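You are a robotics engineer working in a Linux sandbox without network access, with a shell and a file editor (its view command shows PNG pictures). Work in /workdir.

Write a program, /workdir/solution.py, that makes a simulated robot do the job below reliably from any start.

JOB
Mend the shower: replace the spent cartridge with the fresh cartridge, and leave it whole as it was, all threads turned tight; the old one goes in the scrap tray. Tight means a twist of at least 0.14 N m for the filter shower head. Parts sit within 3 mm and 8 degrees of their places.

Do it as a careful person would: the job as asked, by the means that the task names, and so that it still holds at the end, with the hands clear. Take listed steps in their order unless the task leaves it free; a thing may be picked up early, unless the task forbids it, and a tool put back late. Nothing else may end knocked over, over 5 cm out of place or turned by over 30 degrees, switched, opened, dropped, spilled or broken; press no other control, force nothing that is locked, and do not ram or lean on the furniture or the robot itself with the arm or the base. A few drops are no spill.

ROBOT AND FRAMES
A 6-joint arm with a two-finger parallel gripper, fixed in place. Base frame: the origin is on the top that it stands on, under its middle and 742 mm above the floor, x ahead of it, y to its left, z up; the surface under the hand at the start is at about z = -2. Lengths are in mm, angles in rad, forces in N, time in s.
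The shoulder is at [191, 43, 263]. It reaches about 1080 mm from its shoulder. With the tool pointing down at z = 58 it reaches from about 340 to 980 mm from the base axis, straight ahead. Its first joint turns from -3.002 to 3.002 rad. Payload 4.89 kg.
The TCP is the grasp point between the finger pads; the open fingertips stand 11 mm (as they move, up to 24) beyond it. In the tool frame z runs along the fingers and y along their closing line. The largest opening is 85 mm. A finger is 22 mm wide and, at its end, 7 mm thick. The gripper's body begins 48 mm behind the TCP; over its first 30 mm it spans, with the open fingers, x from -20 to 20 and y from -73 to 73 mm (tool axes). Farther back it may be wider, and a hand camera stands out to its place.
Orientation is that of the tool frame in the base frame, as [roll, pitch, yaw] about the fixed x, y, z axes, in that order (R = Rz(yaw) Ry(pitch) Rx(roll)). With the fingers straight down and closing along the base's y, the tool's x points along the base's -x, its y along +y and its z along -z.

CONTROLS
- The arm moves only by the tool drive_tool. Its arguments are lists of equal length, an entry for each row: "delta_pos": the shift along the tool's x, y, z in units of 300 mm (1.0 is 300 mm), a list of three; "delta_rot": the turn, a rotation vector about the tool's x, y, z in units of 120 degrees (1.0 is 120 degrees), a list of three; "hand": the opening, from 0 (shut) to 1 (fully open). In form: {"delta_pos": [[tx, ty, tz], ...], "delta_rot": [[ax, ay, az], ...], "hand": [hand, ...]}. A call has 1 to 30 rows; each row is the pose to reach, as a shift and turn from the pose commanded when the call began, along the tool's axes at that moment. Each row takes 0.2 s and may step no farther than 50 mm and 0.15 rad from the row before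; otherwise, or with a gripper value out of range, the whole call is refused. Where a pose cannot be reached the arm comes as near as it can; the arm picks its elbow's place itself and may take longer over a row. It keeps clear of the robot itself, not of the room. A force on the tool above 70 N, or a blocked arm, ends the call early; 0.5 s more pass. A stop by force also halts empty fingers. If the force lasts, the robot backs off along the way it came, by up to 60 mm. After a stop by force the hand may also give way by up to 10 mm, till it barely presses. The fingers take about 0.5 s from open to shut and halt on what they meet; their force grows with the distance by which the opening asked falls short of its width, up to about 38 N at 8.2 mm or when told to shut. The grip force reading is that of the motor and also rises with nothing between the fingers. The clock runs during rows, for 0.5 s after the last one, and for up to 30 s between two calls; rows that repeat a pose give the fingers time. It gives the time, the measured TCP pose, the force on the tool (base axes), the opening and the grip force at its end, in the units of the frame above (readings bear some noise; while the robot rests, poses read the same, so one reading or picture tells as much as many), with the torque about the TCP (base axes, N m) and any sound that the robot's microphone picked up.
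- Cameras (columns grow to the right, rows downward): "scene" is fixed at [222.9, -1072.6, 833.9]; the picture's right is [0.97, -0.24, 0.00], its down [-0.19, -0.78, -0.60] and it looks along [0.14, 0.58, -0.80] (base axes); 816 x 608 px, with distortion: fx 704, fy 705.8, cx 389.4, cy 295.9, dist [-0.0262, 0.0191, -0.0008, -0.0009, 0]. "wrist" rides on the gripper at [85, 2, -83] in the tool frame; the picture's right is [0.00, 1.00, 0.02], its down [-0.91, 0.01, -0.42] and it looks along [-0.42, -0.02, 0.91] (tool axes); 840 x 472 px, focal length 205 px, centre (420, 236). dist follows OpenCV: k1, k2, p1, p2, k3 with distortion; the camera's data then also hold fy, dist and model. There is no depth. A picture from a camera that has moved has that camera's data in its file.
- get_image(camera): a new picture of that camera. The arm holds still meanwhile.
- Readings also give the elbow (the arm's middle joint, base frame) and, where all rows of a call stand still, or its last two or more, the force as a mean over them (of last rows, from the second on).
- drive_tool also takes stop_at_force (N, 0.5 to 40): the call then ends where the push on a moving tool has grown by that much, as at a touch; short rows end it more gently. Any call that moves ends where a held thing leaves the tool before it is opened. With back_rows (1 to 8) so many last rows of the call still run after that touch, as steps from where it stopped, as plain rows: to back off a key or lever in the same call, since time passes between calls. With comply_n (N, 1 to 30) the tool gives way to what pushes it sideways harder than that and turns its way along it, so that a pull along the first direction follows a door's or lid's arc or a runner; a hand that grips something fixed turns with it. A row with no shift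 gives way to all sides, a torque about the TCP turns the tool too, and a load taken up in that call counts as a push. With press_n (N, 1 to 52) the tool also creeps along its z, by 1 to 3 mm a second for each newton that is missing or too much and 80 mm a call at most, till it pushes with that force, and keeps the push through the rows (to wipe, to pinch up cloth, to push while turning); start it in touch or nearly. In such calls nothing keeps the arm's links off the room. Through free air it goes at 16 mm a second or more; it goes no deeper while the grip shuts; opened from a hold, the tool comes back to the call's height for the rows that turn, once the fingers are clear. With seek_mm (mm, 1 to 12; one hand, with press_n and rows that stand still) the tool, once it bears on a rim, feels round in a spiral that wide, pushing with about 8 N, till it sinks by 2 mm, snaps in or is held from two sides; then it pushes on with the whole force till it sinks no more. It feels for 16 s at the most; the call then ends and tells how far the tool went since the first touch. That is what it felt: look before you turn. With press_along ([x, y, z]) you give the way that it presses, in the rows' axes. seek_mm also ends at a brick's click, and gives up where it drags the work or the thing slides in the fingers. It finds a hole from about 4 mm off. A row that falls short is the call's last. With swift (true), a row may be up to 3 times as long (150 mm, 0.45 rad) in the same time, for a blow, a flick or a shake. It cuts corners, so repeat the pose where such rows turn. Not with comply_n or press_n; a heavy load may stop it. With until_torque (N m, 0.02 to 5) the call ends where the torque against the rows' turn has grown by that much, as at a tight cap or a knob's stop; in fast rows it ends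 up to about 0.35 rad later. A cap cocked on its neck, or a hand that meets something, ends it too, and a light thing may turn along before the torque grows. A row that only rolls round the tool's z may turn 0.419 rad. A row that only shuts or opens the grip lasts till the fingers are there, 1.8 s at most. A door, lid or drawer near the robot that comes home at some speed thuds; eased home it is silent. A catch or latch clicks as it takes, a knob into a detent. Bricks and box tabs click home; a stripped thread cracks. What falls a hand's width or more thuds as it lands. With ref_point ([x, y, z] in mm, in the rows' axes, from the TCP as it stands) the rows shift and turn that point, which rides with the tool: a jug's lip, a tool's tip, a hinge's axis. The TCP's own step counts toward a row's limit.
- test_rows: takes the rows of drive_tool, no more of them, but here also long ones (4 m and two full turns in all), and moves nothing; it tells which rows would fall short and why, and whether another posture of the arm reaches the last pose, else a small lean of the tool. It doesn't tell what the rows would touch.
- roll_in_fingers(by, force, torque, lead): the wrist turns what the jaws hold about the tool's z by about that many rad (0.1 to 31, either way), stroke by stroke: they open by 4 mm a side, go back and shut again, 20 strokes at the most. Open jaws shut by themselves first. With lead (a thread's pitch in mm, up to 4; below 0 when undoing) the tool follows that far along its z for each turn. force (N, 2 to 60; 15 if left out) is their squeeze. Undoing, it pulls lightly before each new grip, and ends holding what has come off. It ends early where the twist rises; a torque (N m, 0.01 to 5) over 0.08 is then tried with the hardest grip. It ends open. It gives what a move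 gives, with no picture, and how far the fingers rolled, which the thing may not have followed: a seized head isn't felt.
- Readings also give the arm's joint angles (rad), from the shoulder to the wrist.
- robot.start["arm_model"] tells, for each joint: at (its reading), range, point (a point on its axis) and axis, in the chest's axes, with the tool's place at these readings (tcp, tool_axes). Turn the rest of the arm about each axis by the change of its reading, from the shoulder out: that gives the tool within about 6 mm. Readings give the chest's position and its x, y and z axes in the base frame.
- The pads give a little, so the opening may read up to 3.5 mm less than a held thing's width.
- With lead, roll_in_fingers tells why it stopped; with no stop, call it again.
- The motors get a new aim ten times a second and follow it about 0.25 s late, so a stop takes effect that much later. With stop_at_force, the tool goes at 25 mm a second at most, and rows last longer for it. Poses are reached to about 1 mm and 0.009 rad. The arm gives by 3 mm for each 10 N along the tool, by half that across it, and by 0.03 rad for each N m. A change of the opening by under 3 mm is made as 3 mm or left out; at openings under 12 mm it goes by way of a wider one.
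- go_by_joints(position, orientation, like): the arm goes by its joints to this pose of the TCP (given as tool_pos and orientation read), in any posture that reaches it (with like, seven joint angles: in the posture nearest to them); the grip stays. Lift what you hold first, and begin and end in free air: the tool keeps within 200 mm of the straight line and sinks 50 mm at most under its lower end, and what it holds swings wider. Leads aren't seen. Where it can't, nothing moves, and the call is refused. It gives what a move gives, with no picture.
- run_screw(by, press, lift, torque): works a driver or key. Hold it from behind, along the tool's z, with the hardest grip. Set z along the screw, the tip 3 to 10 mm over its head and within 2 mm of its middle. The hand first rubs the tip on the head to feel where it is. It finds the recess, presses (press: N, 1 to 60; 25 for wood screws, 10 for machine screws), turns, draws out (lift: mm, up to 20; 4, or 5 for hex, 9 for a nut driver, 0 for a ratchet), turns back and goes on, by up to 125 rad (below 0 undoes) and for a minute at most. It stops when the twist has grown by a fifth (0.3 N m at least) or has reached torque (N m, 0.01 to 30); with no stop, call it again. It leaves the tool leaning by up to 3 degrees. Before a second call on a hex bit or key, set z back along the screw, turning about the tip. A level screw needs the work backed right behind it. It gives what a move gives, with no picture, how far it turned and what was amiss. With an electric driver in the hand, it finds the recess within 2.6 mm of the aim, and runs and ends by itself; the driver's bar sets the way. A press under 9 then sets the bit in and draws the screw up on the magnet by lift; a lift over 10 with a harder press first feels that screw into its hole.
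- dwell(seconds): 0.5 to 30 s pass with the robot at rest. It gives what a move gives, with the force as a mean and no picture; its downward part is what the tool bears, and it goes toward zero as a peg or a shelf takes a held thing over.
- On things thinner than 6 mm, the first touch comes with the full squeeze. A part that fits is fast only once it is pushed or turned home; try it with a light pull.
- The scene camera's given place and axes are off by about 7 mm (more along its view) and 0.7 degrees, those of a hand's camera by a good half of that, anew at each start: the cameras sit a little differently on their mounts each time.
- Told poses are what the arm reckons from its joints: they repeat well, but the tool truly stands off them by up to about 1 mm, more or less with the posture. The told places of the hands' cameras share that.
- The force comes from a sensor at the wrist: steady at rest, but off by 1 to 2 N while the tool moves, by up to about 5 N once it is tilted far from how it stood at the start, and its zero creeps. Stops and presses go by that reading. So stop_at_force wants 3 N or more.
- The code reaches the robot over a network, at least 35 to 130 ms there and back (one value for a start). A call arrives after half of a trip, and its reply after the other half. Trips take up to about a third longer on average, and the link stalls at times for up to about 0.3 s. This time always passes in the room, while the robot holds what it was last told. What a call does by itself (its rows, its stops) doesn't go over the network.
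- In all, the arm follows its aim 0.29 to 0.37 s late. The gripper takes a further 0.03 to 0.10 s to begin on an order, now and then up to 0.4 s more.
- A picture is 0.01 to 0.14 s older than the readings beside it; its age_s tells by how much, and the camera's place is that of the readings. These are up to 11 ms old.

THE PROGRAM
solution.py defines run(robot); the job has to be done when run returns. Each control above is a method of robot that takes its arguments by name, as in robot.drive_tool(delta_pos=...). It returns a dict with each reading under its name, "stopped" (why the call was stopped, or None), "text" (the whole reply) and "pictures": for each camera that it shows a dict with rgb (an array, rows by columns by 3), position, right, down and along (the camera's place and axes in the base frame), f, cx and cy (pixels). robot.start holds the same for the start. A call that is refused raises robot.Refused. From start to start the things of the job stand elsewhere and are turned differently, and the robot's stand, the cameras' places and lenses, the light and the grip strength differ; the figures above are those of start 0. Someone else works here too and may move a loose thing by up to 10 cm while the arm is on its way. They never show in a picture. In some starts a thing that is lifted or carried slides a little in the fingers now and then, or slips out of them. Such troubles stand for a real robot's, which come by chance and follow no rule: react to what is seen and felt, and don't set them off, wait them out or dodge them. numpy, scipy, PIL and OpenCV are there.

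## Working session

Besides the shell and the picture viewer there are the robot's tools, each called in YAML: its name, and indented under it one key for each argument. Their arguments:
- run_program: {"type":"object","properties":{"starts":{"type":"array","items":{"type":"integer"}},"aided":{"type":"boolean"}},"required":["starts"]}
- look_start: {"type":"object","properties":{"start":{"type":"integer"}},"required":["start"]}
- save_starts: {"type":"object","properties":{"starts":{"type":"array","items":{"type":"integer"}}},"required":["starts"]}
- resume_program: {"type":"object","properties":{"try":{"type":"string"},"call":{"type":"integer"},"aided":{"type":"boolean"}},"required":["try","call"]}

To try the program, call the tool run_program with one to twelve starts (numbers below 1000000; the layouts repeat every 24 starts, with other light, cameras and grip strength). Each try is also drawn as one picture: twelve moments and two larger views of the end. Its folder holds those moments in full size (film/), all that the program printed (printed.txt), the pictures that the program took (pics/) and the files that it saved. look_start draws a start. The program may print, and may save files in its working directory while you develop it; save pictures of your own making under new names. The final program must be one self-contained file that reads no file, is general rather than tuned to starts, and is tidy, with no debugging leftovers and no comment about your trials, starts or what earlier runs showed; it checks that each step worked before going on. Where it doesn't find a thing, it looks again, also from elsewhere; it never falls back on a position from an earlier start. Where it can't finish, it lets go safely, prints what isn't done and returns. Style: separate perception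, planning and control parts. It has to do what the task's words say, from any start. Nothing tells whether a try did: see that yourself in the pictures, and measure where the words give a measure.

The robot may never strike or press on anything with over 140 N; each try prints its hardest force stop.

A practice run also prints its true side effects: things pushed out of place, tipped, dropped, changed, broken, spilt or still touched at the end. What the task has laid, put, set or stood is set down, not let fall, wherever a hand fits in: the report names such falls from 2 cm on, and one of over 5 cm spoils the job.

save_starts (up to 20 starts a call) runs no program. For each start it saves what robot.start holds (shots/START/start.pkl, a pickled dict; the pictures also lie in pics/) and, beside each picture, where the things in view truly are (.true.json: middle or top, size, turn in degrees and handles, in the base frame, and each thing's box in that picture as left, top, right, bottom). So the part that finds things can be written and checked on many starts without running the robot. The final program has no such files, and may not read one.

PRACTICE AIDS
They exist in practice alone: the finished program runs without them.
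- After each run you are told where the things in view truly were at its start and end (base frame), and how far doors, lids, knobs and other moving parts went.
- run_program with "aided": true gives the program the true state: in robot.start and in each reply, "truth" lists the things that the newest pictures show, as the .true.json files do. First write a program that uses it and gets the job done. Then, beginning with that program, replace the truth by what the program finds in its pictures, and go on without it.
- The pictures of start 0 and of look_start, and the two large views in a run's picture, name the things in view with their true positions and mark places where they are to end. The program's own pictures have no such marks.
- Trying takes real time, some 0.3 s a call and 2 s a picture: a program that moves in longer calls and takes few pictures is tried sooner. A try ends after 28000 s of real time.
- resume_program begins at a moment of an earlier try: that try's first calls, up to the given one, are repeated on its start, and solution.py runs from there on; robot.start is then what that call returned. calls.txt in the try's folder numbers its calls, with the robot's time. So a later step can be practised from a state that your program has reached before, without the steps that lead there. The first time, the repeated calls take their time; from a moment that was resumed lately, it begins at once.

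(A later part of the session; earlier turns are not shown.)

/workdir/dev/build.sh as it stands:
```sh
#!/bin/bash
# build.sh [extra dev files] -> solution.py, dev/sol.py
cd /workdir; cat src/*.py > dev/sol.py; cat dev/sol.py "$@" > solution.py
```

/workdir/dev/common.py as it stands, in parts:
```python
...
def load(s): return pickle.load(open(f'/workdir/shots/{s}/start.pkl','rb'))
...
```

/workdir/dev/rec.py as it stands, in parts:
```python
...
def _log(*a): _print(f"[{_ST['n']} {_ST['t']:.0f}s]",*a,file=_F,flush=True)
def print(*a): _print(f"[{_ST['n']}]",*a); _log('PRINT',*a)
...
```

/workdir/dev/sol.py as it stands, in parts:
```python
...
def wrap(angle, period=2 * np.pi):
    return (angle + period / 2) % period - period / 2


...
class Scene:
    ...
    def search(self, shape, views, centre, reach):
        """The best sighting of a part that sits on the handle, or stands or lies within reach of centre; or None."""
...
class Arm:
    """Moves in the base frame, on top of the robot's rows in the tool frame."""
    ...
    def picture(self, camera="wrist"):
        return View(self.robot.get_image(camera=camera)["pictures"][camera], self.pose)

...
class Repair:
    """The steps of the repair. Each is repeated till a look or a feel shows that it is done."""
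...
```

View /workdir/runs/034_start109/film.png

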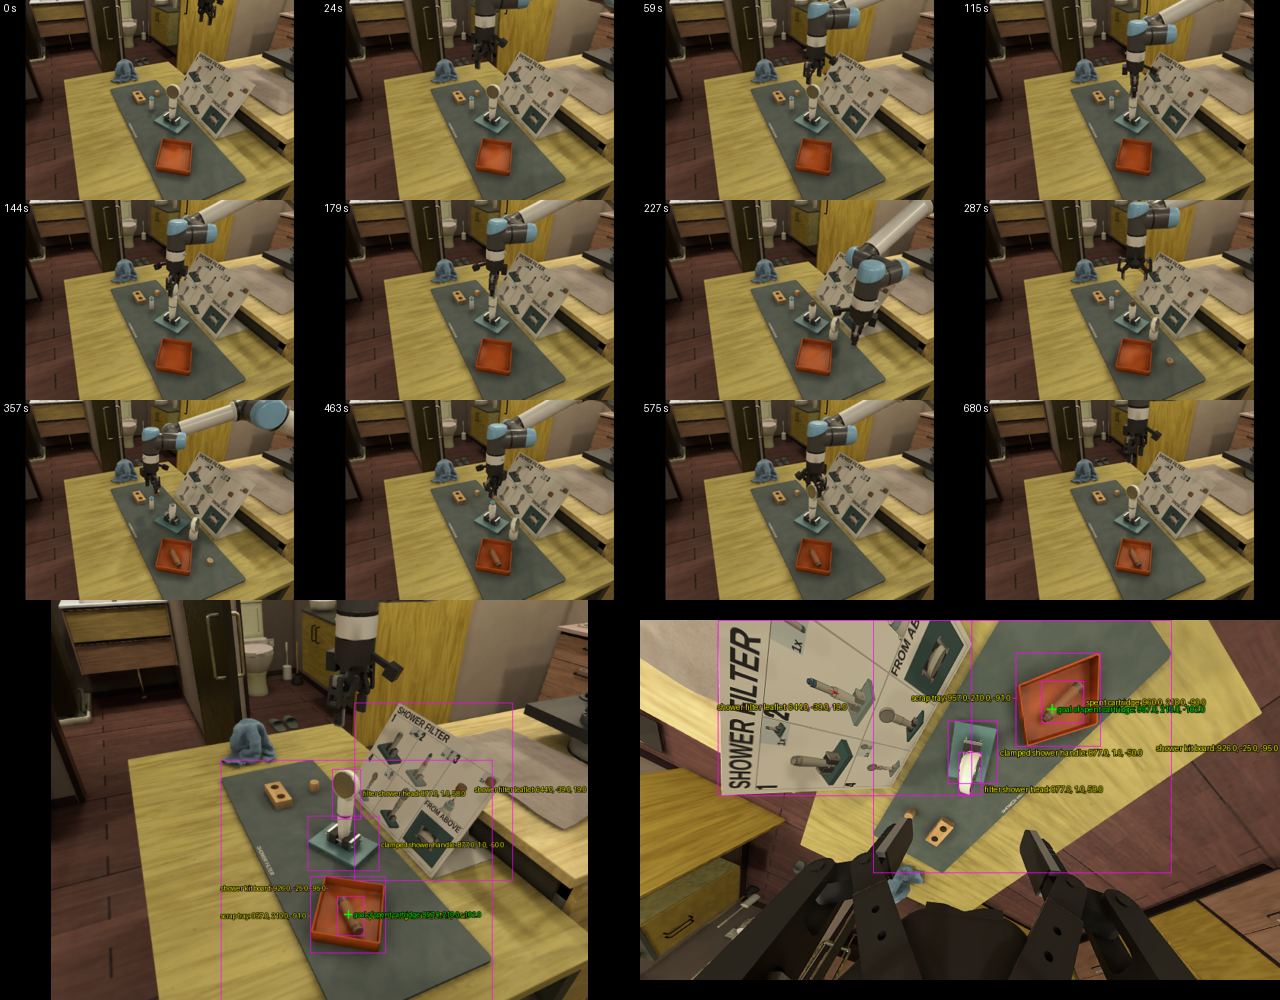

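run_program:
  starts: [112,113,114,115,116,117,118,119,120,121,122,123]

```text
start 112: the program ran to its end; ended at 579 s after 318 calls; force stops 0; side effects: none; picture: runs/035_start112/film.png
truly, at the start (base frame, mm): clamped shower handle middle [258.0, -548.0, 56.0], turned -128.0 degrees; fresh cartridge middle [325.0, -258.0, 45.0], turned -105.0 degrees; filter shower head middle [258.0, -548.0, 164.0], turned -79.0 degrees; scrap tray top [249.0, -763.0, 4.0], turned -100.0 degrees
truly, at the end (base frame, mm): clamped shower handle middle [258.0, -548.0, 56.0], turned -128.0 degrees; filter shower head middle [258.0, -548.0, 164.0], turned -124.0 degrees; spent cartridge middle [256.0, -748.0, 16.0], turned 94.0 degrees; scrap tray top [249.0, -763.0, 4.0], turned -100.0 degrees; shower kit board middle [290.0, -515.0, 11.0], turned -88.0 degrees; scrap tray middle [249.0, -763.0, 14.0], turned -100.0 degrees; shower filter leaflet middle [575.0, -539.0, 125.0], turned -88.0 degrees
The shower is mended.

start 113: the program ran to its end; ended at 654 s after 356 calls; force stops 0; side effects: none; picture: runs/035_start113/film.png
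truly, at the start (base frame, mm): clamped shower handle middle [901.0, 42.0, -54.0], turned 126.0 degrees; fresh cartridge middle [925.0, -225.0, -65.0], turned -55.0 degrees; filter shower head middle [901.0, 42.0, 49.0], turned 126.0 degrees; scrap tray top [957.0, 253.0, -104.0], turned 137.0 degrees; brown hand towel middle [303.0, 25.0, -3.0], its own corners [[430.0, 281.0, -2.0], [116.0, 236.0, -2.0], [179.0, -222.0, -2.0], [494.0, -176.0, -2.0]], 100% lying open; shower filter leaflet middle [639.0, 75.0, 17.0], turned 97.0 degrees
truly, at the end (base frame, mm): clamped shower handle middle [901.0, 41.0, -54.0], turned 125.0 degrees; filter shower head middle [901.0, 41.0, 49.0], turned 126.0 degrees; spent cartridge middle [944.0, 238.0, -92.0], turned 31.0 degrees; scrap tray top [958.0, 252.0, -104.0], turned 137.0 degrees; shower kit board middle [922.0, 22.0, -98.0], turned 95.0 degrees; shower filter leaflet middle [639.0, 75.0, 17.0], turned 97.0 degrees; scrap tray middle [958.0, 252.0, -92.0], turned 137.0 degrees
The shower is mended.

start 114: the program ran to its end; ended at 654 s after 350 calls; force stops 0; side effects: none; picture: runs/035_start114/film.png
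truly, at the start (base frame, mm): clamped shower handle middle [899.0, 129.0, -52.0], turned 141.0 degrees; fresh cartridge middle [965.0, -94.0, -63.0], turned -48.0 degrees; filter shower head middle [899.0, 129.0, 53.0], turned -25.0 degrees; scrap tray top [941.0, 399.0, -102.0], turned 101.0 degrees; shower filter leaflet middle [640.0, 124.0, 18.0], turned 98.0 degrees; brown hand towel middle [293.0, 107.0, -1.0], its own corners [[402.0, 371.0, -1.0], [92.0, 305.0, -1.0], [187.0, -147.0, -1.0], [497.0, -80.0, -1.0]], 100% lying open
truly, at the end (base frame, mm): clamped shower handle middle [898.0, 129.0, -52.0], turned 140.0 degrees; filter shower head middle [898.0, 129.0, 51.0], turned 145.0 degrees; spent cartridge middle [941.0, 396.0, -91.0], turned -4.0 degrees; scrap tray top [941.0, 399.0, -102.0], turned 101.0 degrees; shower kit board middle [933.0, 175.0, -96.0], turned 101.0 degrees; shower filter leaflet middle [640.0, 124.0, 18.0], turned 98.0 degrees; scrap tray middle [941.0, 399.0, -91.0], turned 101.0 degrees
The shower is mended.

start 115: the program ran to its end; ended at 585 s after 320 calls; force stops 0; side effects: none; picture: runs/035_start115/film.png
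truly, at the start (base frame, mm): clamped shower handle middle [224.0, -464.0, 61.0], turned -123.0 degrees; fresh cartridge middle [280.0, -315.0, 50.0], turned -139.0 degrees; filter shower head middle [224.0, -464.0, 166.0], turned -123.0 degrees; scrap tray top [161.0, -788.0, 9.0], turned 121.0 degrees
truly, at the end (base frame, mm): clamped shower handle middle [224.0, -464.0, 61.0], turned -123.0 degrees; filter shower head middle [224.0, -464.0, 166.0], turned -120.0 degrees; spent cartridge middle [161.0, -786.0, 21.0], turned 31.0 degrees; scrap tray top [161.0, -788.0, 9.0], turned 121.0 degrees; shower kit board middle [230.0, -565.0, 16.0], turned -97.0 degrees; shower filter leaflet middle [501.0, -633.0, 130.0], turned -98.0 degrees
The shower is mended.

start 116: the program ran to its end; ended at 1182 s after 669 calls; force stops 0; side effects: none; picture: runs/035_start116/film.png
truly, at the start (base frame, mm): clamped shower handle middle [329.0, -371.0, 61.0], turned -65.0 degrees; fresh cartridge middle [355.0, -140.0, 50.0], turned 176.0 degrees; filter shower head middle [329.0, -371.0, 164.0], turned 8.0 degrees; scrap tray top [411.0, -697.0, 11.0], turned -5.0 degrees; shower filter leaflet middle [677.0, -381.0, 132.0], turned -77.0 degrees
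truly, at the end (base frame, mm): clamped shower handle middle [330.0, -371.0, 61.0], turned -66.0 degrees; filter shower head middle [330.0, -371.0, 164.0], turned -65.0 degrees; spent cartridge middle [413.0, -681.0, 22.0], turned 100.0 degrees; scrap tray top [411.0, -697.0, 11.0], turned -5.0 degrees; shower kit board middle [399.0, -458.0, 17.0], turned -77.0 degrees; shower filter leaflet middle [677.0, -381.0, 132.0], turned -77.0 degrees
The shower is mended.

start 117: the program ran to its end; ended at 1079 s after 541 calls; force stops 0; side effects: none; picture: runs/035_start117/film.png
truly, at the start (base frame, mm): clamped shower handle middle [880.0, 146.0, -48.0], turned 112.0 degrees; fresh cartridge middle [955.0, -52.0, -59.0], turned 59.0 degrees; filter shower head middle [880.0, 146.0, 56.0], turned 112.0 degrees; scrap tray top [877.0, 404.0, -99.0], turned 138.0 degrees; shower filter leaflet middle [638.0, 129.0, 22.0], turned 103.0 degrees; brown hand towel middle [292.0, 69.0, 2.0], its own corners [[385.0, 339.0, 2.0], [79.0, 253.0, 2.0], [202.0, -192.0, 2.0], [508.0, -106.0, 2.0]], 100% lying open
truly, at the end (base frame, mm): clamped shower handle middle [877.0, 146.0, -48.0], turned 112.0 degrees; filter shower head middle [877.0, 146.0, 56.0], turned 109.0 degrees; spent cartridge middle [875.0, 413.0, -87.0], turned 18.0 degrees; scrap tray top [876.0, 404.0, -99.0], turned 138.0 degrees; shower kit board middle [916.0, 165.0, -92.0], turned 104.0 degrees; shower filter leaflet middle [638.0, 129.0, 22.0], turned 103.0 degrees; scrap tray middle [876.0, 404.0, -87.0], turned 138.0 degrees
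Trying again: the head's thread did not take.
Trying again: the head's thread did not take.
Trying again: the head's thread did not take.
The shower is mended.

start 118: the program ran to its end; ended at 572 s after 320 calls; force stops 0; side effects: none; picture: runs/035_start118/film.png
truly, at the start (base frame, mm): clamped shower handle middle [314.0, -452.0, 56.0], turned -95.0 degrees; fresh cartridge middle [295.0, -327.0, 45.0], turned 77.0 degrees; filter shower head middle [314.0, -452.0, 159.0], turned -95.0 degrees; scrap tray top [338.0, -674.0, 5.0], turned 8.0 degrees; shower kit board middle [339.0, -444.0, 12.0], turned -83.0 degrees; scrap tray middle [338.0, -674.0, 16.0], turned 8.0 degrees
truly, at the end (base frame, mm): clamped shower handle middle [313.0, -453.0, 56.0], turned -95.0 degrees; filter shower head middle [313.0, -453.0, 159.0], turned -97.0 degrees; spent cartridge middle [337.0, -671.0, 16.0], turned 98.0 degrees; scrap tray top [338.0, -674.0, 5.0], turned 8.0 degrees; shower kit board middle [339.0, -444.0, 12.0], turned -83.0 degrees; scrap tray middle [338.0, -674.0, 16.0], turned 8.0 degrees; shower filter leaflet middle [635.0, -449.0, 126.0], turned -84.0 degrees
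The shower is mended.

start 119: the program ran to its end; ended at 651 s after 357 calls; force stops 0; side effects: none; picture: runs/035_start119/film.png
truly, at the start (base frame, mm): clamped shower handle middle [405.0, -424.0, 62.0], turned -62.0 degrees; fresh cartridge middle [343.0, -275.0, 51.0], turned -21.0 degrees; filter shower head middle [405.0, -424.0, 171.0], turned -62.0 degrees; scrap tray top [459.0, -715.0, 9.0], turned 126.0 degrees; shower kit board middle [416.0, -485.0, 16.0], turned -78.0 degrees
truly, at the end (base frame, mm): clamped shower handle middle [406.0, -424.0, 62.0], turned -62.0 degrees; filter shower head middle [406.0, -424.0, 171.0], turned -64.0 degrees; spent cartridge middle [459.0, -713.0, 21.0], turned 66.0 degrees; scrap tray top [459.0, -714.0, 9.0], turned 126.0 degrees; shower kit board middle [416.0, -485.0, 16.0], turned -78.0 degrees; shower filter leaflet middle [682.0, -401.0, 130.0], turned -79.0 degrees
The shower is mended.

start 120: the program ran to its end; ended at 567 s after 322 calls; force stops 0; side effects: none; picture: runs/035_start120/film.png
truly, at the start (base frame, mm): clamped shower handle middle [453.0, -541.0, 60.0], turned -90.0 degrees; fresh cartridge middle [377.0, -238.0, 49.0], turned 118.0 degrees; filter shower head middle [453.0, -541.0, 165.0], turned 108.0 degrees; scrap tray top [406.0, -730.0, 10.0], turned -121.0 degrees
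truly, at the end (base frame, mm): clamped shower handle middle [453.0, -542.0, 60.0], turned -90.0 degrees; filter shower head middle [453.0, -542.0, 164.0], turned -89.0 degrees; spent cartridge middle [406.0, -729.0, 21.0], turned -46.0 degrees; scrap tray top [406.0, -730.0, 10.0], turned -121.0 degrees; shower filter leaflet middle [665.0, -455.0, 131.0], turned -79.0 degrees; shower kit board middle [383.0, -488.0, 16.0], turned -81.0 degrees; scrap tray middle [406.0, -730.0, 21.0], turned -121.0 degrees
The shower is mended.

start 121: the program ran to its end; ended at 656 s after 355 calls; force stops 0; side effects: none; picture: runs/035_start121/film.png
truly, at the start (base frame, mm): clamped shower handle middle [286.0, -462.0, 55.0], turned -72.0 degrees; fresh cartridge middle [312.0, -246.0, 44.0], turned -10.0 degrees; filter shower head middle [286.0, -462.0, 164.0], turned 120.0 degrees; scrap tray top [206.0, -790.0, 3.0], turned 134.0 degrees
truly, at the end (base frame, mm): clamped shower handle middle [285.0, -461.0, 55.0], turned -71.0 degrees; filter shower head middle [285.0, -461.0, 163.0], turned -72.0 degrees; spent cartridge middle [204.0, -786.0, 15.0], turned 30.0 degrees; scrap tray top [203.0, -790.0, 3.0], turned 135.0 degrees; shower kit board middle [269.0, -545.0, 10.0], turned -93.0 degrees; shower filter leaflet middle [549.0, -573.0, 124.0], turned -93.0 degrees
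The shower is mended.

start 122: the program ran to its end; ended at 533 s after 285 calls; force stops 0; side effects: none; picture: runs/035_start122/film.png
truly, at the start (base frame, mm): clamped shower handle middle [935.0, 80.0, -47.0], turned 75.0 degrees; fresh cartridge middle [940.0, -182.0, -58.0], turned 49.0 degrees; filter shower head middle [935.0, 80.0, 62.0], turned -64.0 degrees; scrap tray top [932.0, 321.0, -99.0], turned 139.0 degrees; brown hand towel middle [300.0, 16.0, 2.0], its own corners [[416.0, 277.0, 2.0], [104.0, 219.0, 2.0], [187.0, -236.0, 2.0], [499.0, -177.0, 2.0]], 100% lying open; shower filter leaflet middle [653.0, 26.0, 22.0], turned 98.0 degrees
truly, at the end (base frame, mm): clamped shower handle middle [936.0, 80.0, -47.0], turned 75.0 degrees; filter shower head middle [936.0, 80.0, 60.0], turned 80.0 degrees; spent cartridge middle [925.0, 309.0, -87.0], turned -147.0 degrees; scrap tray top [932.0, 321.0, -99.0], turned 139.0 degrees; shower kit board middle [928.0, 64.0, -92.0], turned 99.0 degrees; shower filter leaflet middle [653.0, 26.0, 22.0], turned 98.0 degrees; scrap tray middle [932.0, 321.0, -87.0], turned 139.0 degrees
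The shower is mended.

start 123: the program ran to its end; ended at 669 s after 344 calls; force stops 0; side effects: none; picture: runs/035_start123/film.png
truly, at the start (base frame, mm): clamped shower handle middle [203.0, -469.0, 56.0], turned -92.0 degrees; fresh cartridge middle [341.0, -284.0, 45.0], turned -90.0 degrees; filter shower head middle [203.0, -469.0, 164.0], turned 177.0 degrees; scrap tray top [233.0, -746.0, 5.0], turned -19.0 degrees
truly, at the end (base frame, mm): clamped shower handle middle [205.0, -469.0, 56.0], turned -91.0 degrees; filter shower head middle [205.0, -469.0, 161.0], turned -94.0 degrees; spent cartridge middle [233.0, -745.0, 17.0], turned 71.0 degrees; scrap tray top [233.0, -746.0, 5.0], turned -19.0 degrees; shower kit board middle [285.0, -514.0, 12.0], turned -90.0 degrees; scrap tray middle [233.0, -746.0, 16.0], turned -19.0 degrees
Trying again: a move was cut short (stopped in row 4: the held thing left the tool; the commanded pose is now the measured one).
The shower is mended.
```

```bash
cd /workdir; cat dev/rec.py; python - <<'EOF'
import re
L=[l.split() for l in open('/workdir/runs/035_start117/calls.txt')]
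t=[float(l[1]) for l in L]
print([(l[0],round(b-a)) for l,a,b in zip(L[1:],t,t[1:]) if b-a>7])
EOF
```

```text
# ---- dev tracing ----
import pickle as _pk, inspect as _insp, time as _time, traceback as _tb
np.set_printoptions(precision=1, suppress=True, linewidth=200)
_REC=[]; _T={}; _ST={'t':0,'arm':None,'n':0}
_NAMES={'shower head':'head','sieve cap':'cap','spent cartridge':'spent','fresh cartridge':'fresh'}
def _tr(shape):
    for k,t in _T.items():
        if _NAMES[shape.name] in k and 'goal' not in k: return t
def _err(shape,pose,s):
    t=_tr(shape)
    if not t or pose is None: return ''
    c=pose.apply(s*(shape.height/2 if shape is not HEAD else 58.2)*UP)
    return f"err {c-t['centre']} tilt {np.degrees(pose.tilt):.0f}/{t['tilt']}"+(f" dyaw {np.degrees(wrap(pose.yaw+np.pi/2-np.radians(t['yaw']))):.1f}" if shape is HEAD else '')
_F=open('trace.txt','w'); _print=print
def _log(*a): _print(f"[{_ST['n']} {_ST['t']:.0f}s]",*a,file=_F,flush=True)
def print(*a): _print(f"[{_ST['n']}]",*a); _log('PRINT',*a)
_note0=Arm._note
def _note(self,r):
    _note0(self,r); _ST['t']=r.get('time_s',0); _ST['arm']=self; self.reply=r; _ST['n']+=1
    _T.update({t['name']:t for t in r.get('truth') or []})
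    if r['stopped'] and 'asked' not in r['stopped']: _log('STOP',r['stopped'],r['tool_pos'],r['wrist_force'],r['opening'])
    ex={k:v for k,v in r.items() if k not in ('stopped','text','time_s','tool_pos','orientation','wrist_force','wrist_torque','opening','gripper_force','joint angles','elbow','chest position','chest axes','pictures','arm_model','truth') and 'mean' not in k and 'joints allow' not in k and 'stopped in' not in k}
    if ex: _log('   extra',ex)
Arm._note=_note
def _picture(self,camera='wrist',tag=None):
    reply = self.robot.get_image(camera=camera); _ST['n']+=1
    tag=tag or '/'.join(f.function for f in _insp.stack(0)[1:5][::-1] if f.function[0]!='<' and f.function!='w')
    _T.update({t['name']:t for t in reply.get('truth') or []})
    pic=dict(reply['pictures'][camera]); pic['rgb']=None
    _REC.append(dict(pic=pic,p=self.pose.p,R=self.pose.R,cam=camera,tag=tag,opening=self.opening,truth=reply.get('truth'),t=_ST['t'],n=_ST['n']-1))
    return View(reply["pictures"][camera], self.pose)
Arm.picture=_picture
def _wrap(cls,name,after):
    f=getattr(cls,name)
    def w(self,*a,**k):
        r=f(self,*a,**k)
        try: after(self,r,*a,**k)
        except Exception: _tb.print_exc(file=__import__('sys').stdout)
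        return r
    w.__name__=name; setattr(cls,name,w)
def _sv(h,r):
    s=h.scene; k=_T.get('clamped shower handle'); _ST['h']=h
    _log('survey scale %.3f'%s.scale,'handle',s.handle,'corr',h.correction.p,*(['err',s.handle-at_height(k['centre'],k['foot_top_z'][0]),k['size'],'plate yaw',k['yaw'],round(np.degrees(wrap(s.bench.plate.yaw-np.radians(k['yaw']),np.pi)),1),'head',_err(HEAD,s.parts[HEAD],s.scale)] if k else []))
    _ST['state']=dict(corr=(h.correction.p,h.correction.R))
_wrap(Handler,'survey',_sv)
_wrap(Scene,'find',lambda s,r,shape,views,e:_log('  find',shape.name,len(views),None if r is None else f"{r.p} moved {r.p-e.p} tilt {np.degrees(r.tilt):.0f} sup {getattr(s.confirm(shape,r,views),'support',0):.2f}",_err(shape,r or e,s.scale)))
_wrap(Scene,'search',lambda s,r,shape,views,c,reach:_log('  search',shape.name,len(views),r and f'{r.support:.2f} {_err(shape,r.pose,s.scale)}'))
_wrap(Handler,'pick',lambda h,r,shape,*m,**k:_log(' picked',shape.name,'op %.1f/%.1f'%(h.arm.opening,h.load.grip.width*h.scene.scale),'grip',GRIPS[shape].index(h.load.grip),h.arm.reply['gripper_force'],'lean %.0f'%np.degrees(h.load.lean),h.load.hold.p,_err(shape,h.arm.pose@h.load.hold,h.scene.scale)))
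_wrap(Scene,'in_hand',lambda s,r,shape,hold,v:r is not hold and _log('  SLID',shape.name,r.p-hold.p,_err(shape,v.tool@r,s.scale),'before',_err(shape,v.tool@hold,s.scale)))
_wrap(Handler,'lower',lambda h,r,target,*a,**k:_log('  lower',h.load.shape.name,r and round(r,1),(h.arm.pose@h.load.hold).p-target.p,h.arm.reply['wrist_force'],_err(h.load.shape,h.arm.pose@h.load.hold,h.scene.scale)))
_wrap(Bench,'is_bare',lambda s,r,*a:r or _log('  NOT BARE'))
_wrap(Bench,'tray_has_moved',lambda s,r,*a:r and print('TRAY MOVED'))
_wrap(Scene,'handle_has_moved',lambda s,r,*a:r and _log('HANDLE MOVED'))
_wrap(Scene,'stack_has_changed',lambda s,r,v:(r and print('STACK CHANGED',len(v)),_log('  stack',*[(lambda m:'%s %.2f %.1f'%(sh.name[:5],m.support,apart(m.pose.p,s.handle)))(s._measure(sh,s.parts[sh],v,2.0)) for sh in (CAP,FRESH) if sh in s.parts and s.on_handle(s.parts[sh])][:1],'h %.2f'%fit_edges(HANDLE,Sighting(upright(s.handle),s.scale),v,[1,1,1,0,0,0,0],reaches=(2.5,2,1.5)).support)))
_TW=[]
_wrap(Arm,'roll',lambda a,r,angle,*x,**k:a.asked_opening<60 and _TW.append(f"{a.pose.p[2]%100:.1f}" if -0.15<angle<0 else f"{angle:.1f}:{a.twist}{'!' if a.stopped else ''}" if abs(angle)>0.05 else str(a.twist)))
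_wrap(Repair,'_undo_head',lambda j,r:j.restarts and print('REDO'))
_wrap(Repair,'_drive_home',lambda j,r,l:_log('ASKEW %.1f'%np.degrees(wrap(j.scene.parts[HEAD].yaw+np.pi/2-j.scene.bench.plate.yaw,np.pi))))
def _step(n):
    def after(j,r):
        if r: _log('DONE',n,*_TW,*(['thread yaw %.0f undone %.1f'%(np.degrees(wrap(j.thread_yaw+np.pi/2)),j.undone)] if n=='unscrew_head' else [])); _TW.clear()
    _wrap(Repair,n,after)
for _n in 'unscrew_head put_head_aside put_cap_aside scrap_spent_cartridge insert_fresh_cartridge refit_cap screw_head_on'.split(): _step(_n)
_run=run
def run(robot):
    t0=_time.time(); c0=_time.process_time()
    try: _run(robot)
    finally:
        _pk.dump(_REC,open('rec.pkl','wb')); _pk.dump(_ST.get('state'),open('state.pkl','wb')); _log('real %.0f cpu %.0f'%(_time.time()-t0,_time.process_time()-c0),*_TW)
        h,k=_T.get('filter shower head'),_T.get('clamped shower handle')
        if h and k: _log('END yaw off',(h['yaw']-k['yaw']+90)%180-90)
[('21', 12), ('30', 23), ('455', 17)]
```

```bash
cd /workdir && cat > dev/thr.py <<'EOF'

_st0=Repair._start_thread; _rows0=Arm._rows; _IN=[None]
def _st(j,start):
    _IN[0]=(j,start); k=_T.get('clamped shower handle')
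    _log('START THREAD yaw %.0f'%np.degrees(wrap(start.yaw+np.pi/2)),'hold tilt %.1f'%np.degrees(np.pi-j.hands.load.hold.tilt),'handle err',k and (j.scene.handle-k['centre'])[:2])
    try: return _st0(j,start)
    finally: _IN[0]=None
Repair._start_thread=_st
def _rw(a,s,t,**o):
    _rows0(a,s,t,**o)
    if _IN[0]:
        j,start=_IN[0]; r=a.reply; a.picture(tag='dbg'); a.picture('scene',tag='dbg'); h=_T.get('filter shower head'); k=_T.get('clamped shower handle')
        _log('    T',*[f'{k[:4]}{v}' for k,v in o.items()],(a.pose@j.hands.load.hold).p-start.p,'F',r['wrist_force'],'M',r['wrist_torque'],'stop' if r['stopped'] else '',*(['h-k',np.array(h['centre'])-k['centre'],'tilt',h['tilt'],k['tilt'],'k',k['centre']] if h else []))
Arm._rows=_rw
EOF
dev/build.sh dev/rec.py dev/thr.py
```

```text
(no output)
```

run_program:
  starts: [117,116,111]
  aided: true

```text
start 117: the program ran to its end; ended at 848 s after 468 calls; force stops 0; side effects: none; picture: runs/036_start117/film.png
truly, at the start (base frame, mm): clamped shower handle middle [880.0, 146.0, -48.0], turned 112.0 degrees; fresh cartridge middle [955.0, -52.0, -59.0], turned 59.0 degrees; filter shower head middle [880.0, 146.0, 56.0], turned 112.0 degrees; scrap tray top [877.0, 404.0, -99.0], turned 138.0 degrees; shower filter leaflet middle [638.0, 129.0, 22.0], turned 103.0 degrees; brown hand towel middle [292.0, 69.0, 2.0], its own corners [[385.0, 339.0, 2.0], [79.0, 253.0, 2.0], [202.0, -192.0, 2.0], [508.0, -106.0, 2.0]], 100% lying open
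truly, at the end (base frame, mm): clamped shower handle middle [879.0, 145.0, -48.0], turned 113.0 degrees; filter shower head middle [879.0, 145.0, 56.0], turned 110.0 degrees; spent cartridge middle [875.0, 414.0, -87.0], turned 18.0 degrees; scrap tray top [877.0, 404.0, -99.0], turned 138.0 degrees; shower kit board middle [916.0, 165.0, -92.0], turned 104.0 degrees; shower filter leaflet middle [638.0, 129.0, 22.0], turned 103.0 degrees; scrap tray middle [877.0, 404.0, -87.0], turned 138.0 degrees
[340] Trying again: the head's thread did not take.
[467] The shower is mended.

start 116: the program ran to its end; ended at 667 s after 389 calls; force stops 0; side effects: none; picture: runs/036_start116/film.png
truly, at the start (base frame, mm): clamped shower handle middle [329.0, -371.0, 61.0], turned -65.0 degrees; fresh cartridge middle [355.0, -140.0, 50.0], turned 176.0 degrees; filter shower head middle [329.0, -371.0, 164.0], turned 8.0 degrees; scrap tray top [411.0, -697.0, 11.0], turned -5.0 degrees; shower filter leaflet middle [677.0, -381.0, 132.0], turned -77.0 degrees
truly, at the end (base frame, mm): clamped shower handle middle [329.0, -372.0, 61.0], turned -65.0 degrees; filter shower head middle [329.0, -372.0, 164.0], turned -64.0 degrees; spent cartridge middle [413.0, -679.0, 22.0], turned 99.0 degrees; scrap tray top [411.0, -697.0, 11.0], turned -5.0 degrees; shower kit board middle [399.0, -457.0, 17.0], turned -77.0 degrees; shower filter leaflet middle [677.0, -381.0, 132.0], turned -77.0 degrees
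[388] The shower is mended.

start 111: the program ran to its end; ended at 758 s after 395 calls; force stops 0; side effects: none; picture: runs/036_start111/film.png
truly, at the start (base frame, mm): clamped shower handle middle [342.0, -354.0, 59.0], turned -147.0 degrees; fresh cartridge middle [358.0, -233.0, 47.0], turned -150.0 degrees; filter shower head middle [342.0, -354.0, 170.0], turned 161.0 degrees; scrap tray top [423.0, -706.0, 6.0], turned -129.0 degrees; shower kit board middle [376.0, -466.0, 13.0], turned -78.0 degrees; scrap tray middle [423.0, -706.0, 17.0], turned -129.0 degrees
truly, at the end (base frame, mm): clamped shower handle middle [342.0, -355.0, 59.0], turned -148.0 degrees; filter shower head middle [342.0, -355.0, 167.0], turned -149.0 degrees; spent cartridge middle [416.0, -698.0, 17.0], turned 128.0 degrees; scrap tray top [423.0, -706.0, 6.0], turned -129.0 degrees; shower kit board middle [377.0, -466.0, 13.0], turned -78.0 degrees; shower filter leaflet middle [670.0, -409.0, 127.0], turned -80.0 degrees
[241] Trying again: a move was cut short (stopped in row 5: the held thing left the tool; the commanded pose is now the measured one).
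[394] The shower is mended.
```

```bash
cd /workdir && for s in 117 116 111; do echo == $s; head -1 runs/036_start$s/trace.txt | cut -c1-220;  sed -n '/DONE refit/,$p' runs/036_start$s/trace.txt | cut -c1-230; done
```

```text
== 117
[30 61s]   search fresh cartridge 8 1.25 err [ 0.1 -0.7 -0.3] tilt 0/0
[277 510s] DONE refit_cap
[281 518s]   find shower head 2 [ 819.8  276.7 -103.3] moved [ 0.  -0.  -0.3] tilt 0 sup 1.11 err [ 0.8 -0.3 -0.7] tilt 0/0 dyaw -0.0
[286 529s]  picked shower head op 68.1/68.1 grip 0 26.7 lean 0 [ 1.1 -0.  88.2] err [ 0.7 -0.3 -0.7] tilt 0/0 dyaw -0.0
[289 534s]   stack sieve 1.36 0.4 h 0.63
[291 538s] START THREAD yaw -55 hold tilt 0.4 handle err [ 1.1 -0.7]
[294 540s]     T [ 0.2 -0.2 37.9] F [0.1, 0.0, -0.8] M [0.0, 0.02, 0.0]  h-k [  0.   0. 153.] tilt 0 0 k [880.0, 146.0, -48.0]
[297 545s]     T stop4.0 [0.  0.1 4.8] F [-0.6, -0.1, -0.5] M [0.03, -0.09, 0.01]  h-k [  0.   0. 119.] tilt 0 0 k [880.0, 146.0, -48.0]
[300 548s]     T stop4.0 [-0.9 -0.  -0.5] F [0.6, 0.1, -2.1] M [0.0, 0.06, -0.01] stop h-k [  0.   0. 114.] tilt 0 0 k [880.0, 146.0, -48.0]
[300 548s]   lower shower head -0.5 [-0.9 -0.  -0.5] [0.6, 0.1, -2.1] err [ 0.1 -0.8 -0.2] tilt 0/0 dyaw -0.3
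[303 550s]     T stop6.0 [ 0.3 -0.2  6.9] F [-0.4, 0.1, -1.5] M [-0.01, -0.05, -0.02]  h-k [  0.   0. 122.] tilt 0 0 k [880.0, 146.0, -48.0]
[306 553s]     T stop4.0 [-0.5 -0.5 -0.6] F [-2.8, -0.7, 0.6] M [0.02, 0.02, 0.01] stop h-k [  1.   0. 114.] tilt 0 0 k [879.0, 146.0, -48.0]
[307 558s] STOP stopped in row 2: it sank and bears again, or is held from two sides; the commanded pose is now the measured one [878.7, 144.6, 95.9] [4.0, 1.1, -2.2] 68.1
[307 558s]    extra {'the tool went since the first touch': [-2.2, -0.9, 0.5]}
[309 558s]     T pres5 seek2 [-1.7 -0.9 -0. ] F [4.0, 1.1, -2.2] M [0.04, 0.07, 0.0] stop h-k [ -1.  -1. 115.] tilt 0 0 k [879.0, 146.0, -48.0]
[312 561s]     T stop6.0 [-2.1 -1.5  6.7] F [0.2, 0.0, -1.4] M [0.0, 0.03, 0.0]  h-k [ -1.  -1. 122.] tilt 1 0 k [879.0, 146.0, -48.0]
[315 564s]     T stop4.0 [-0.8 -0.3 -0.2] F [4.1, 1.4, -1.3] M [0.08, 0.08, 0.01] stop h-k [  0.  -1. 114.] tilt 0 0 k [879.0, 146.0, -48.0]
[316 568s] STOP stopped in row 2: it sank and bears again, or is held from two sides; the commanded pose is now the measured one [880.6, 145.3, 95.5] [-1.7, 0.0, 0.8] 68.1
[316 568s]    extra {'the tool went since the first touch': [0.3, 0.1, -0.1]}
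[318 568s]     T pres5 seek4 [-0.1 -0.1 -0.4] F [-1.7, 0.0, 0.8] M [0.05, 0.07, 0.02] stop h-k [  0.   0. 114.] tilt 0 0 k [879.0, 146.0, -48.0]
[321 570s]     T stop6.0 [ 0.2 -0.1  6.3] F [0.1, 0.1, -1.0] M [-0.01, 0.03, 0.0]  h-k [  1.   0. 121.] tilt 0 0 k [879.0, 146.0, -48.0]
[328 587s]   lower shower head -1.3 [ 0.1 -0.4 -1.3] [-0.8, 0.0, 0.6] err [ 0.7 -0.9 -0.3] tilt 0/1 dyaw 0.6
[340 616s] PRINT Trying again: the head's thread did not take.
[345 625s]   find sieve cap 2 [879.5 144.4  25.8] moved [-0.4 -0.6 -1.2] tilt 0 sup 1.38 err [ 0.5 -0.6  0.3] tilt 0/0
[345 625s] DONE refit_cap
[349 632s]   find shower head 2 [ 818.6  278.1 -102.6] moved [-0.9  0.8 -1. ] tilt 0 sup 1.10 err [ 0.6 -0.9  0.1] tilt 0/0 dyaw 0.8
[355 646s]  picked shower head op 68.1/68.1 grip 0 26.9 lean 0 [ 0.5  0.  88.6] err [ 0.4 -1.2  0.1] tilt 0/0 dyaw 0.8
[358 652s]   stack sieve 1.47 0.1 h 0.58
[360 656s] START THREAD yaw -55 hold tilt 0.2 handle err [ 0.5 -1.6]
[363 658s]     T [ 0.5 -0.2 37.9] F [-0.9, 0.0, -0.9] M [-0.01, -0.11, 0.02]  h-k [  0.  -1. 152.] tilt 0 0 k [879.0, 146.0, -48.0]
[366 660s]     T [ 0.6  0.1 37.8] F [-0.4, -0.8, -1.1] M [0.12, -0.04, 0.01]  h-k [  0.  -1. 152.] tilt 1 0 k [879.0, 146.0, -48.0]
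[369 662s]     T [-0.2  0.1 37.8] F [0.1, 0.2, -1.4] M [-0.03, 0.03, 0.02]  h-k [ -1.  -1. 152.] tilt 0 0 k [879.0, 146.0, -48.0]
[372 667s]     T stop4.0 [ 0.1 -0.1  5. ] F [-0.2, 0.1, -0.5] M [-0.02, -0.02, 0.03]  h-k [  0.  -1. 119.] tilt 0 0 k [879.0, 146.0, -48.0]
[375 670s]     T stop4.0 [0.2 0.1 0.1] F [-0.1, 0.5, 0.8] M [-0.05, -0.04, 0.02] stop h-k [  1.   0. 115.] tilt 4 0 k [879.0, 146.0, -48.0]
[375 670s]   lower shower head 0.1 [0.2 0.1 0.1] [-0.1, 0.5, 0.8] err [-0.5 -1.5 -0.5] tilt 0/4 dyaw -0.1
[378 672s]     T stop6.0 [0.1 0.  7.3] F [-0.6, 0.0, -1.1] M [0.0, -0.06, -0.02]  h-k [  1.   0. 122.] tilt 4 0 k [879.0, 146.0, -48.0]
[381 675s]     T stop4.0 [0.2 0.1 0.3] F [-0.4, -0.3, 0.6] M [0.06, -0.06, 0.01] stop h-k [  1.   0. 115.] tilt 3 0 k [879.0, 146.0, -48.0]
[382 693s]    extra {'the tool went since the first touch': [-0.3, 0.0, -0.8]}
[384 693s]     T pres5 seek2 [-0.7 -1.  -0.6] F [-4.9, -4.4, 4.3] M [-0.16, -0.03, 0.03]  h-k [  0.   0. 114.] tilt 0 0 k [879.0, 145.0, -48.0]
[387 696s]     T stop6.0 [-0.8  0.1  0. ] F [-0.3, -0.2, 0.6] M [0.07, 0.06, 0.01] stop h-k [  0.   1. 115.] tilt 1 0 k [879.0, 145.0, -48.0]
[457 817s]   find shower head 2 [879.4 144.9  -2.7] moved [-0.2  0.5  0.1] tilt 0 sup 1.07 err [ 0.3 -0.3 -0. ] tilt 0/0 dyaw 0.3
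[457 817s] ASKEW -2.1
[467 843s] DONE screw_head_on 3.5:0.04 3.1:0.02 3.1:0.02 3.1:0.03 3.1:0.04 3.2:0.04 2.0:0.03 1.1:-0.16! -0.01 0.16 0.17 0.18 0.2 0.19 0.2 0.2 0.21 0.2 0.21 0.22 0.22 0.22 0.23 0.23 0.24 0.24 0.25 0.24 0.25 0.25 0.27 0.26 0.25 0.25
[467 843s] PRINT The shower is mended.
[469 848s] real 1268 cpu 67
[469 848s] END yaw off -3.0
== 116
[30 58s]   search fresh cartridge 8 1.17 err [-0.1 -0.9  0.1] tilt 0/0
[260 463s] DONE refit_cap
[264 470s]   find shower head 2 [ 367.  -506.8    7.3] moved [-0.1 -0.   0.6] tilt 0 sup 1.18 err [ 0.  -0.8 -0.1] tilt 0/0 dyaw -0.6
[272 484s]  picked shower head op 67.3/66.8 grip 0 33.7 lean -0 [-0.6  0.  86.2] err [-0.1  0.  -0.1] tilt 0/0 dyaw -0.6
[275 488s]   SLID shower head [0.3 0.1 1.7] err [-0.1 -0.4 -1.6] tilt 0/0 dyaw -0.6 before err [ 0.  -0.4  0. ] tilt 0/0 dyaw -0.2
[275 488s]   stack sieve 1.35 0.2 h 0.66
[277 492s] START THREAD yaw 81 hold tilt 0.3 handle err [ 0.7 -0. ]
[280 494s]     T [-0.5 -0.  38.9] F [-1.3, -0.6, -0.6] M [0.05, -0.19, -0.01]  h-k [  0.   0. 153.] tilt 0 0 k [329.0, -371.0, 61.0]
[283 495s]     T [-0.9  0.3 37.2] F [-0.6, -0.3, -1.2] M [0.02, -0.07, 0.02]  h-k [  0.   0. 152.] tilt 0 0 k [329.0, -371.0, 61.0]
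[286 497s]     T [ 0.6  0.1 38. ] F [-0.8, -0.4, -0.8] M [0.03, -0.1, 0.01]  h-k [  1.   0. 152.] tilt 0 0 k [329.0, -371.0, 61.0]
[289 502s]     T stop4.0 [ 0.6 -0.1  5.4] F [-0.1, -0.2, -0.8] M [0.0, -0.02, 0.0]  h-k [  1.   0. 119.] tilt 0 0 k [329.0, -371.0, 61.0]
[292 504s]     T stop4.0 [ 1.  -0.4 -1.8] F [-0.9, -0.4, 0.3] M [0.01, -0.15, 0.0] stop h-k [ -1.   0. 113.] tilt 4 0 k [329.0, -371.0, 61.0]
[292 504s]   lower shower head -1.8 [ 1.  -0.4 -1.8] [-0.9, -0.4, 0.3] err [ 2.6 -0.5 -2. ] tilt 0/4 dyaw -0.6
[295 506s]     T stop6.0 [ 0.7 -0.   5.4] F [-0.9, -0.5, -1.3] M [0.05, -0.15, -0.01]  h-k [ -1.   0. 120.] tilt 4 0 k [329.0, -371.0, 61.0]
[298 509s]     T stop4.0 [ 0.4 -0.2 -1.7] F [-0.7, -0.2, 0.5] M [0.01, -0.16, 0.0] stop h-k [ -1.   0. 113.] tilt 4 0 k [329.0, -371.0, 61.0]
[299 519s] STOP stopped in row 2: it sank and bears again, or is held from two sides; the commanded pose is now the measured one [329.0, -371.4, 202.1] [-2.6, -1.4, 0.3] 67.3
[299 519s]    extra {'the tool went since the first touch': [-0.7, -0.5, -0.2]}
[301 519s]     T pres5 seek2 [ 0.4  0.  -1.9] F [-2.6, -1.4, 0.3] M [0.01, -0.07, -0.01] stop h-k [  0.   0. 112.] tilt 0 0 k [329.0, -372.0, 61.0]
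[304 520s]     T stop6.0 [ 0.4 -0.1 -1.8] F [-0.5, -0.2, -1.7] M [-0.02, -0.07, 0.01] stop h-k [  0.   0. 112.] tilt 0 0 k [329.0, -372.0, 61.0]
[378 640s]   find shower head 2 [ 328.9 -371.7  105.8] moved [-0.5  0.4  1.9] tilt 0 sup 1.16 err [ 0.2  0.5 -0.6] tilt 0/0 dyaw 0.3
[378 640s] ASKEW 1.1
[388 664s] DONE screw_head_on 4.0:0.04 3.1:0.03 3.1:0.04 3.1:0.04 3.1:0.04 2.7:0.02 0.4:0.04 1.7:-0.13! 0.12 0.12 0.13 0.14 0.15 0.15 0.16 0.16 0.18 0.19 0.19 0.2 0.2 0.21 0.22 0.22 0.23 0.24 0.23 0.24 0.23 0.23 0.24 0.23 0.24 0.2
[388 664s] PRINT The shower is mended.
[390 667s] real 1001 cpu 61
[390 667s] END yaw off 1.0
== 111
[32 58s]   search fresh cartridge 8 1.09 err [ 0.3 -2.1  0.4] tilt 0/0
[230 435s] DONE refit_cap
[234 443s]   find shower head 2 [ 345.2 -501.     1.7] moved [-0.   0.4  0. ] tilt 0 sup 1.09 err [ 0.2 -1.  -0.5] tilt 0/0 dyaw -0.8
[239 452s]  picked shower head op 70.8/70.6 grip 0 28.8 lean 0 [ 0.1  0.  91.6] err [ 0.4 -1.6 -0.5] tilt 0/0 dyaw -0.8
[241 456s] STOP stopped in row 5: the held thing left the tool; the commanded pose is now the measured one [345.9, -500.3, 260.5] [-0.3, 0.3, -0.3] 4.1
[241 456s] PRINT Trying again: a move was cut short (stopped in row 5: the held thing left the tool; the commanded pose is now the measured one).
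[253 481s]   search shower head 4 1.21 err [-0.6 -1.   1.9] tilt 92/93 dyaw -132.6
[257 514s]   find shower head 2 [ 283.7 -471.1   23.3] moved [-0.1 -0.1 -0.4] tilt 92 sup 1.22 err [-0.7 -0.9  1.4] tilt 92/93 dyaw -134.2
[262 524s]  picked shower head op 70.8/70.6 grip 0 28.5 lean 37 [49.7 -0.  75. ] err [ 0.4 -1.7  1.4] tilt 92/93 dyaw -134.2
[266 532s]   SLID shower head [-3.4  0.7  2.3] err [-1.7  0.1  1.2] tilt 3/3 dyaw 0.5 before err [-2.8  0.4  1.1] tilt 0/3 dyaw -0.1
[268 538s]   lower shower head 0.1 [-0.1  0.1  0.1] [1.4, 0.1, 0.0] err [-1.5 -0.2  0.8] tilt 0/0 dyaw 0.0
[274 549s]   find shower head 2 [ 347.5 -501.1    1.7] moved [ 1.8 -0.7 -1.1] tilt 0 sup 0.94 err [ 0.5 -1.1 -0.5] tilt 0/0 dyaw -0.3
[280 561s]  picked shower head op 70.8/70.6 grip 0 28.9 lean 0 [ 0.1  0.  91.1] err [ 0.4 -1.2 -0.5] tilt 0/0 dyaw -0.3
[283 566s]   stack sieve 1.32 0.1 h 0.39
[285 570s] START THREAD yaw -87 hold tilt 0.1 handle err [ 0.4 -0.8]
[288 572s]     T [-0.9 -0.5 38.7] F [0.7, -1.1, -0.9] M [0.14, 0.12, -0.01]  h-k [ -1.   0. 156.] tilt 0 0 k [342.0, -355.0, 59.0]
[291 574s]     T [ 0.8  0.4 37.9] F [0.7, -0.9, -0.5] M [0.12, 0.12, 0.0]  h-k [  0.   1. 156.] tilt 0 0 k [342.0, -355.0, 59.0]
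[294 575s]     T [-0.1 -1.3 37.4] F [-0.2, -0.8, -1.5] M [0.09, -0.01, -0.01]  h-k [  0.  -1. 155.] tilt 0 0 k [342.0, -355.0, 59.0]
[297 580s]     T stop4.0 [ 0.1 -0.4  4.4] F [0.3, -0.8, -0.3] M [0.11, 0.04, -0.01]  h-k [  0.   0. 122.] tilt 0 0 k [342.0, -355.0, 59.0]
[300 582s]     T stop4.0 [-0.8  0.1 -0.6] F [0.3, 0.3, -2.1] M [-0.03, 0.14, 0.0] stop h-k [  0.   0. 117.] tilt 0 0 k [342.0, -354.0, 59.0]
[300 582s]   lower shower head -0.6 [-0.8  0.1 -0.6] [0.3, 0.3, -2.1] err [-0.1 -1.6  0.1] tilt 0/0 dyaw 0.3
[303 584s]     T stop6.0 [ 0.1 -0.3  6.2] F [0.0, -0.6, -1.7] M [0.08, 0.03, -0.02]  h-k [  0.  -1. 124.] tilt 0 0 k [342.0, -354.0, 59.0]
[306 587s]     T stop4.0 [-0.8 -0.2 -0.3] F [-1.3, 1.7, -0.5] M [-0.08, 0.01, -0.01] stop h-k [  0.   0. 117.] tilt 0 0 k [342.0, -354.0, 59.0]
[307 604s]    extra {'the tool went since the first touch': [0.1, 0.0, -0.1]}
[309 604s]     T pres5 seek2 [-1.4 -0.1 -0.5] F [-5.6, 0.3, 3.7] M [-0.14, 0.09, -0.03]  h-k [  0.   0. 117.] tilt 0 0 k [342.0, -354.0, 59.0]
[312 606s]     T stop6.0 [-0.3  0.  -0.2] F [0.2, -0.5, -0.6] M [0.04, 0.05, -0.01] stop h-k [  0.   0. 118.] tilt 1 0 k [342.0, -354.0, 59.0]
[385 734s]   find shower head 2 [ 343.  -355.6  105.4] moved [ 0.1 -0.2 -0.2] tilt 0 sup 0.92 err [ 0.8 -0.7 -0.7] tilt 0/0 dyaw 0.3
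[385 734s] ASKEW -1.3
[394 754s] DONE screw_head_on 4.2:0.02 3.2:0.02 3.1:0.03 3.1:0.02 1.7:0.02 1.5:-0.05 1.7:0.02 1.5:-0.17! -0.02 0.14 0.14 0.17 0.17 0.18 0.19 0.18 0.18 0.21 0.2 0.22 0.22 0.22 0.2 0.21 0.23 0.23 0.25 0.24 0.25 0.24 0.25 0.24 0.24 0
[394 754s] PRINT The shower is mended.
[396 758s] real 1105 cpu 102
[396 758s] END yaw off -1.0
```

```bash
cd /workdir && python - <<'EOF'
import glob,re
for r in sorted(glob.glob('runs/03[0136]_start*')):
    try: t=open(r+'/trace.txt').read()
    except: continue
    if 'DONE refit_cap' not in t: continue
    sc=re.search(r'scale (\S+)',t).group(1); hx=re.search(r'handle \[ *(\S+)',t).group(1)
    u=re.search(r'undone (\S+)',t).group(1)
    e=t[t.index('DONE refit_cap'):]
    ev=[]
    for l in e.splitlines():
        if 'lower shower' in l: ev.append('L'+l.split()[5])
        if 'went since' in l: ev.append('s'+l.split()[-1].strip(']}'))
        if 'not take' in l: ev.append('X')
        if 'ASKEW' in l: ev.append('A'+l.split()[-1])
    m=re.search(r'DONE screw_head_on (.*)',e)
    tot=sum(float(x.split(':')[0]) for x in m.group(1).split() if ':' in x) if m and 'REDO' not in e else 0
    print(r[5:].replace('_start','/'),sc,hx[:3],'und',u,'tot %.1f'%tot,*ev[:16])
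EOF
```

```text
030/51 1.018 204 und 12.1 tot 16.8 L-3.2 A-3.7
030/52 0.996 266 und 16.8 tot 18.9 L-0.2 A1.1
030/53 1.012 277 und 15.7 tot 17.7 L-2.3 A-0.3
030/54 1.038 431 und 14.0 tot 15.8 L-0.5 s-2.3 A-1.6
030/55 1.047 404 und 22.7 tot 23.2 L0.3 s0.1 A5.0
030/56 1.007 326 und 13.2 tot 16.7 L-2.1 s0.0 A2.3
030/57 1.035 390 und 23.1 tot 23.4 L1.1 A-1.3
030/58 1.050 372 und 21.6 tot 22.0 L0.6 A-1.1
030/61 1.042 876 und 14.6 tot 21.6 L-1.1 s-0.7 s0.0 A-3.0
030/62 1.015 310 und 18.9 tot 21.6 L-1.6 s1.5 s1.1 L-2.4 X L-1.3 A-5.9
030/63 1.045 341 und 14.6 tot 20.0 L0.0 s0.0 A-2.6
030/65 0.993 900 und 18.8 tot 19.4 L-1.9 s0.2 A-3.3
031/25 1.036 285 und 18.0 tot 21.1 L0.4 A-2.3
031/36 0.981 332 und 22.3 tot 22.6 L-1.5 L-2.2 A-3.8
031/39 1.042 341 und 14.7 tot 19.8 A-5.0
031/46 1.002 313 und 16.8 tot 17.2 L-0.1 L-1.6 A-2.9
031/64 1.034 257 und 15.0 tot 16.3 L0.1 s-2.1 A-3.6
031/66 0.999 898 und 18.4 tot 22.2 L-1.2 s2 A2.6
031/67 1.023 224 und 16.6 tot 0.0 L-1.3 L-1.1 L31.6 s-0.6 s-31.7 L-1.3 X LNone s-8.6 s-3.7 L-3.5 X L-1.2 L28.8 s-0.1 s-0.8
031/68 0.990 329 und 20.2 tot 21.3 L-0.8 L-0.0 A-0.4
031/69 1.008 879 und 22.6 tot 22.3 L0.1 L0.6 L3.6 L0.0 L1.4 L0.4 s1 A-2.8
031/71 1.049 405 und 20.1 tot 20.4 L-2.5 L-2.1 L-1.0 L-0.2 s-1.0 A-4.0
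031/72 1.003 453 und 15.9 tot 20.2 L-0.7 L-2.8 A-1.4
031/83 0.975 891 und 15.9 tot 22.2 L-0.5 L-1.6 L-0.8 A-1.2
033/46 1.002 313 und 16.8 tot 17.2 L-0.1 L-3.2 A-1.5
033/69 1.009 879 und 22.0 tot 22.1 L-1.5 L-0.4 L0.6 s0.1 s0.0 A-3.0
033/74 1.031 935 und 11.8 tot 17.2 L-1.7 s-2.5 L-0.2 L20.8 s-19.6 s-2.5 L-1.7 X L0.4 s-2.5 A3.6
033/77 1.011 276 und 15.7 tot 17.6 L-1.1 L-2.7 s0.0 L-1.7 L-3.0 s0.0 A2.6
033/78 1.036 431 und 13.8 tot 15.9 L-0.4 L-0.4 L-2.1 A-1.2
033/89 0.993 901 und 18.9 tot 19.3 L0.3 L-0.9 L-0.3 s-0.9 A-1.3
036/111 1.046 341 und 14.7 tot 20.0 L0.1 L-0.6 s-0.1 A-1.3
036/116 0.990 329 und 20.5 tot 21.2 L-1.8 s-0.2 A1.1
036/117 1.008 879 und 22.4 tot 22.2 L-0.5 s0.5 s-0.1 L-1.3 X L0.1 s-0.8 A-2.1
```

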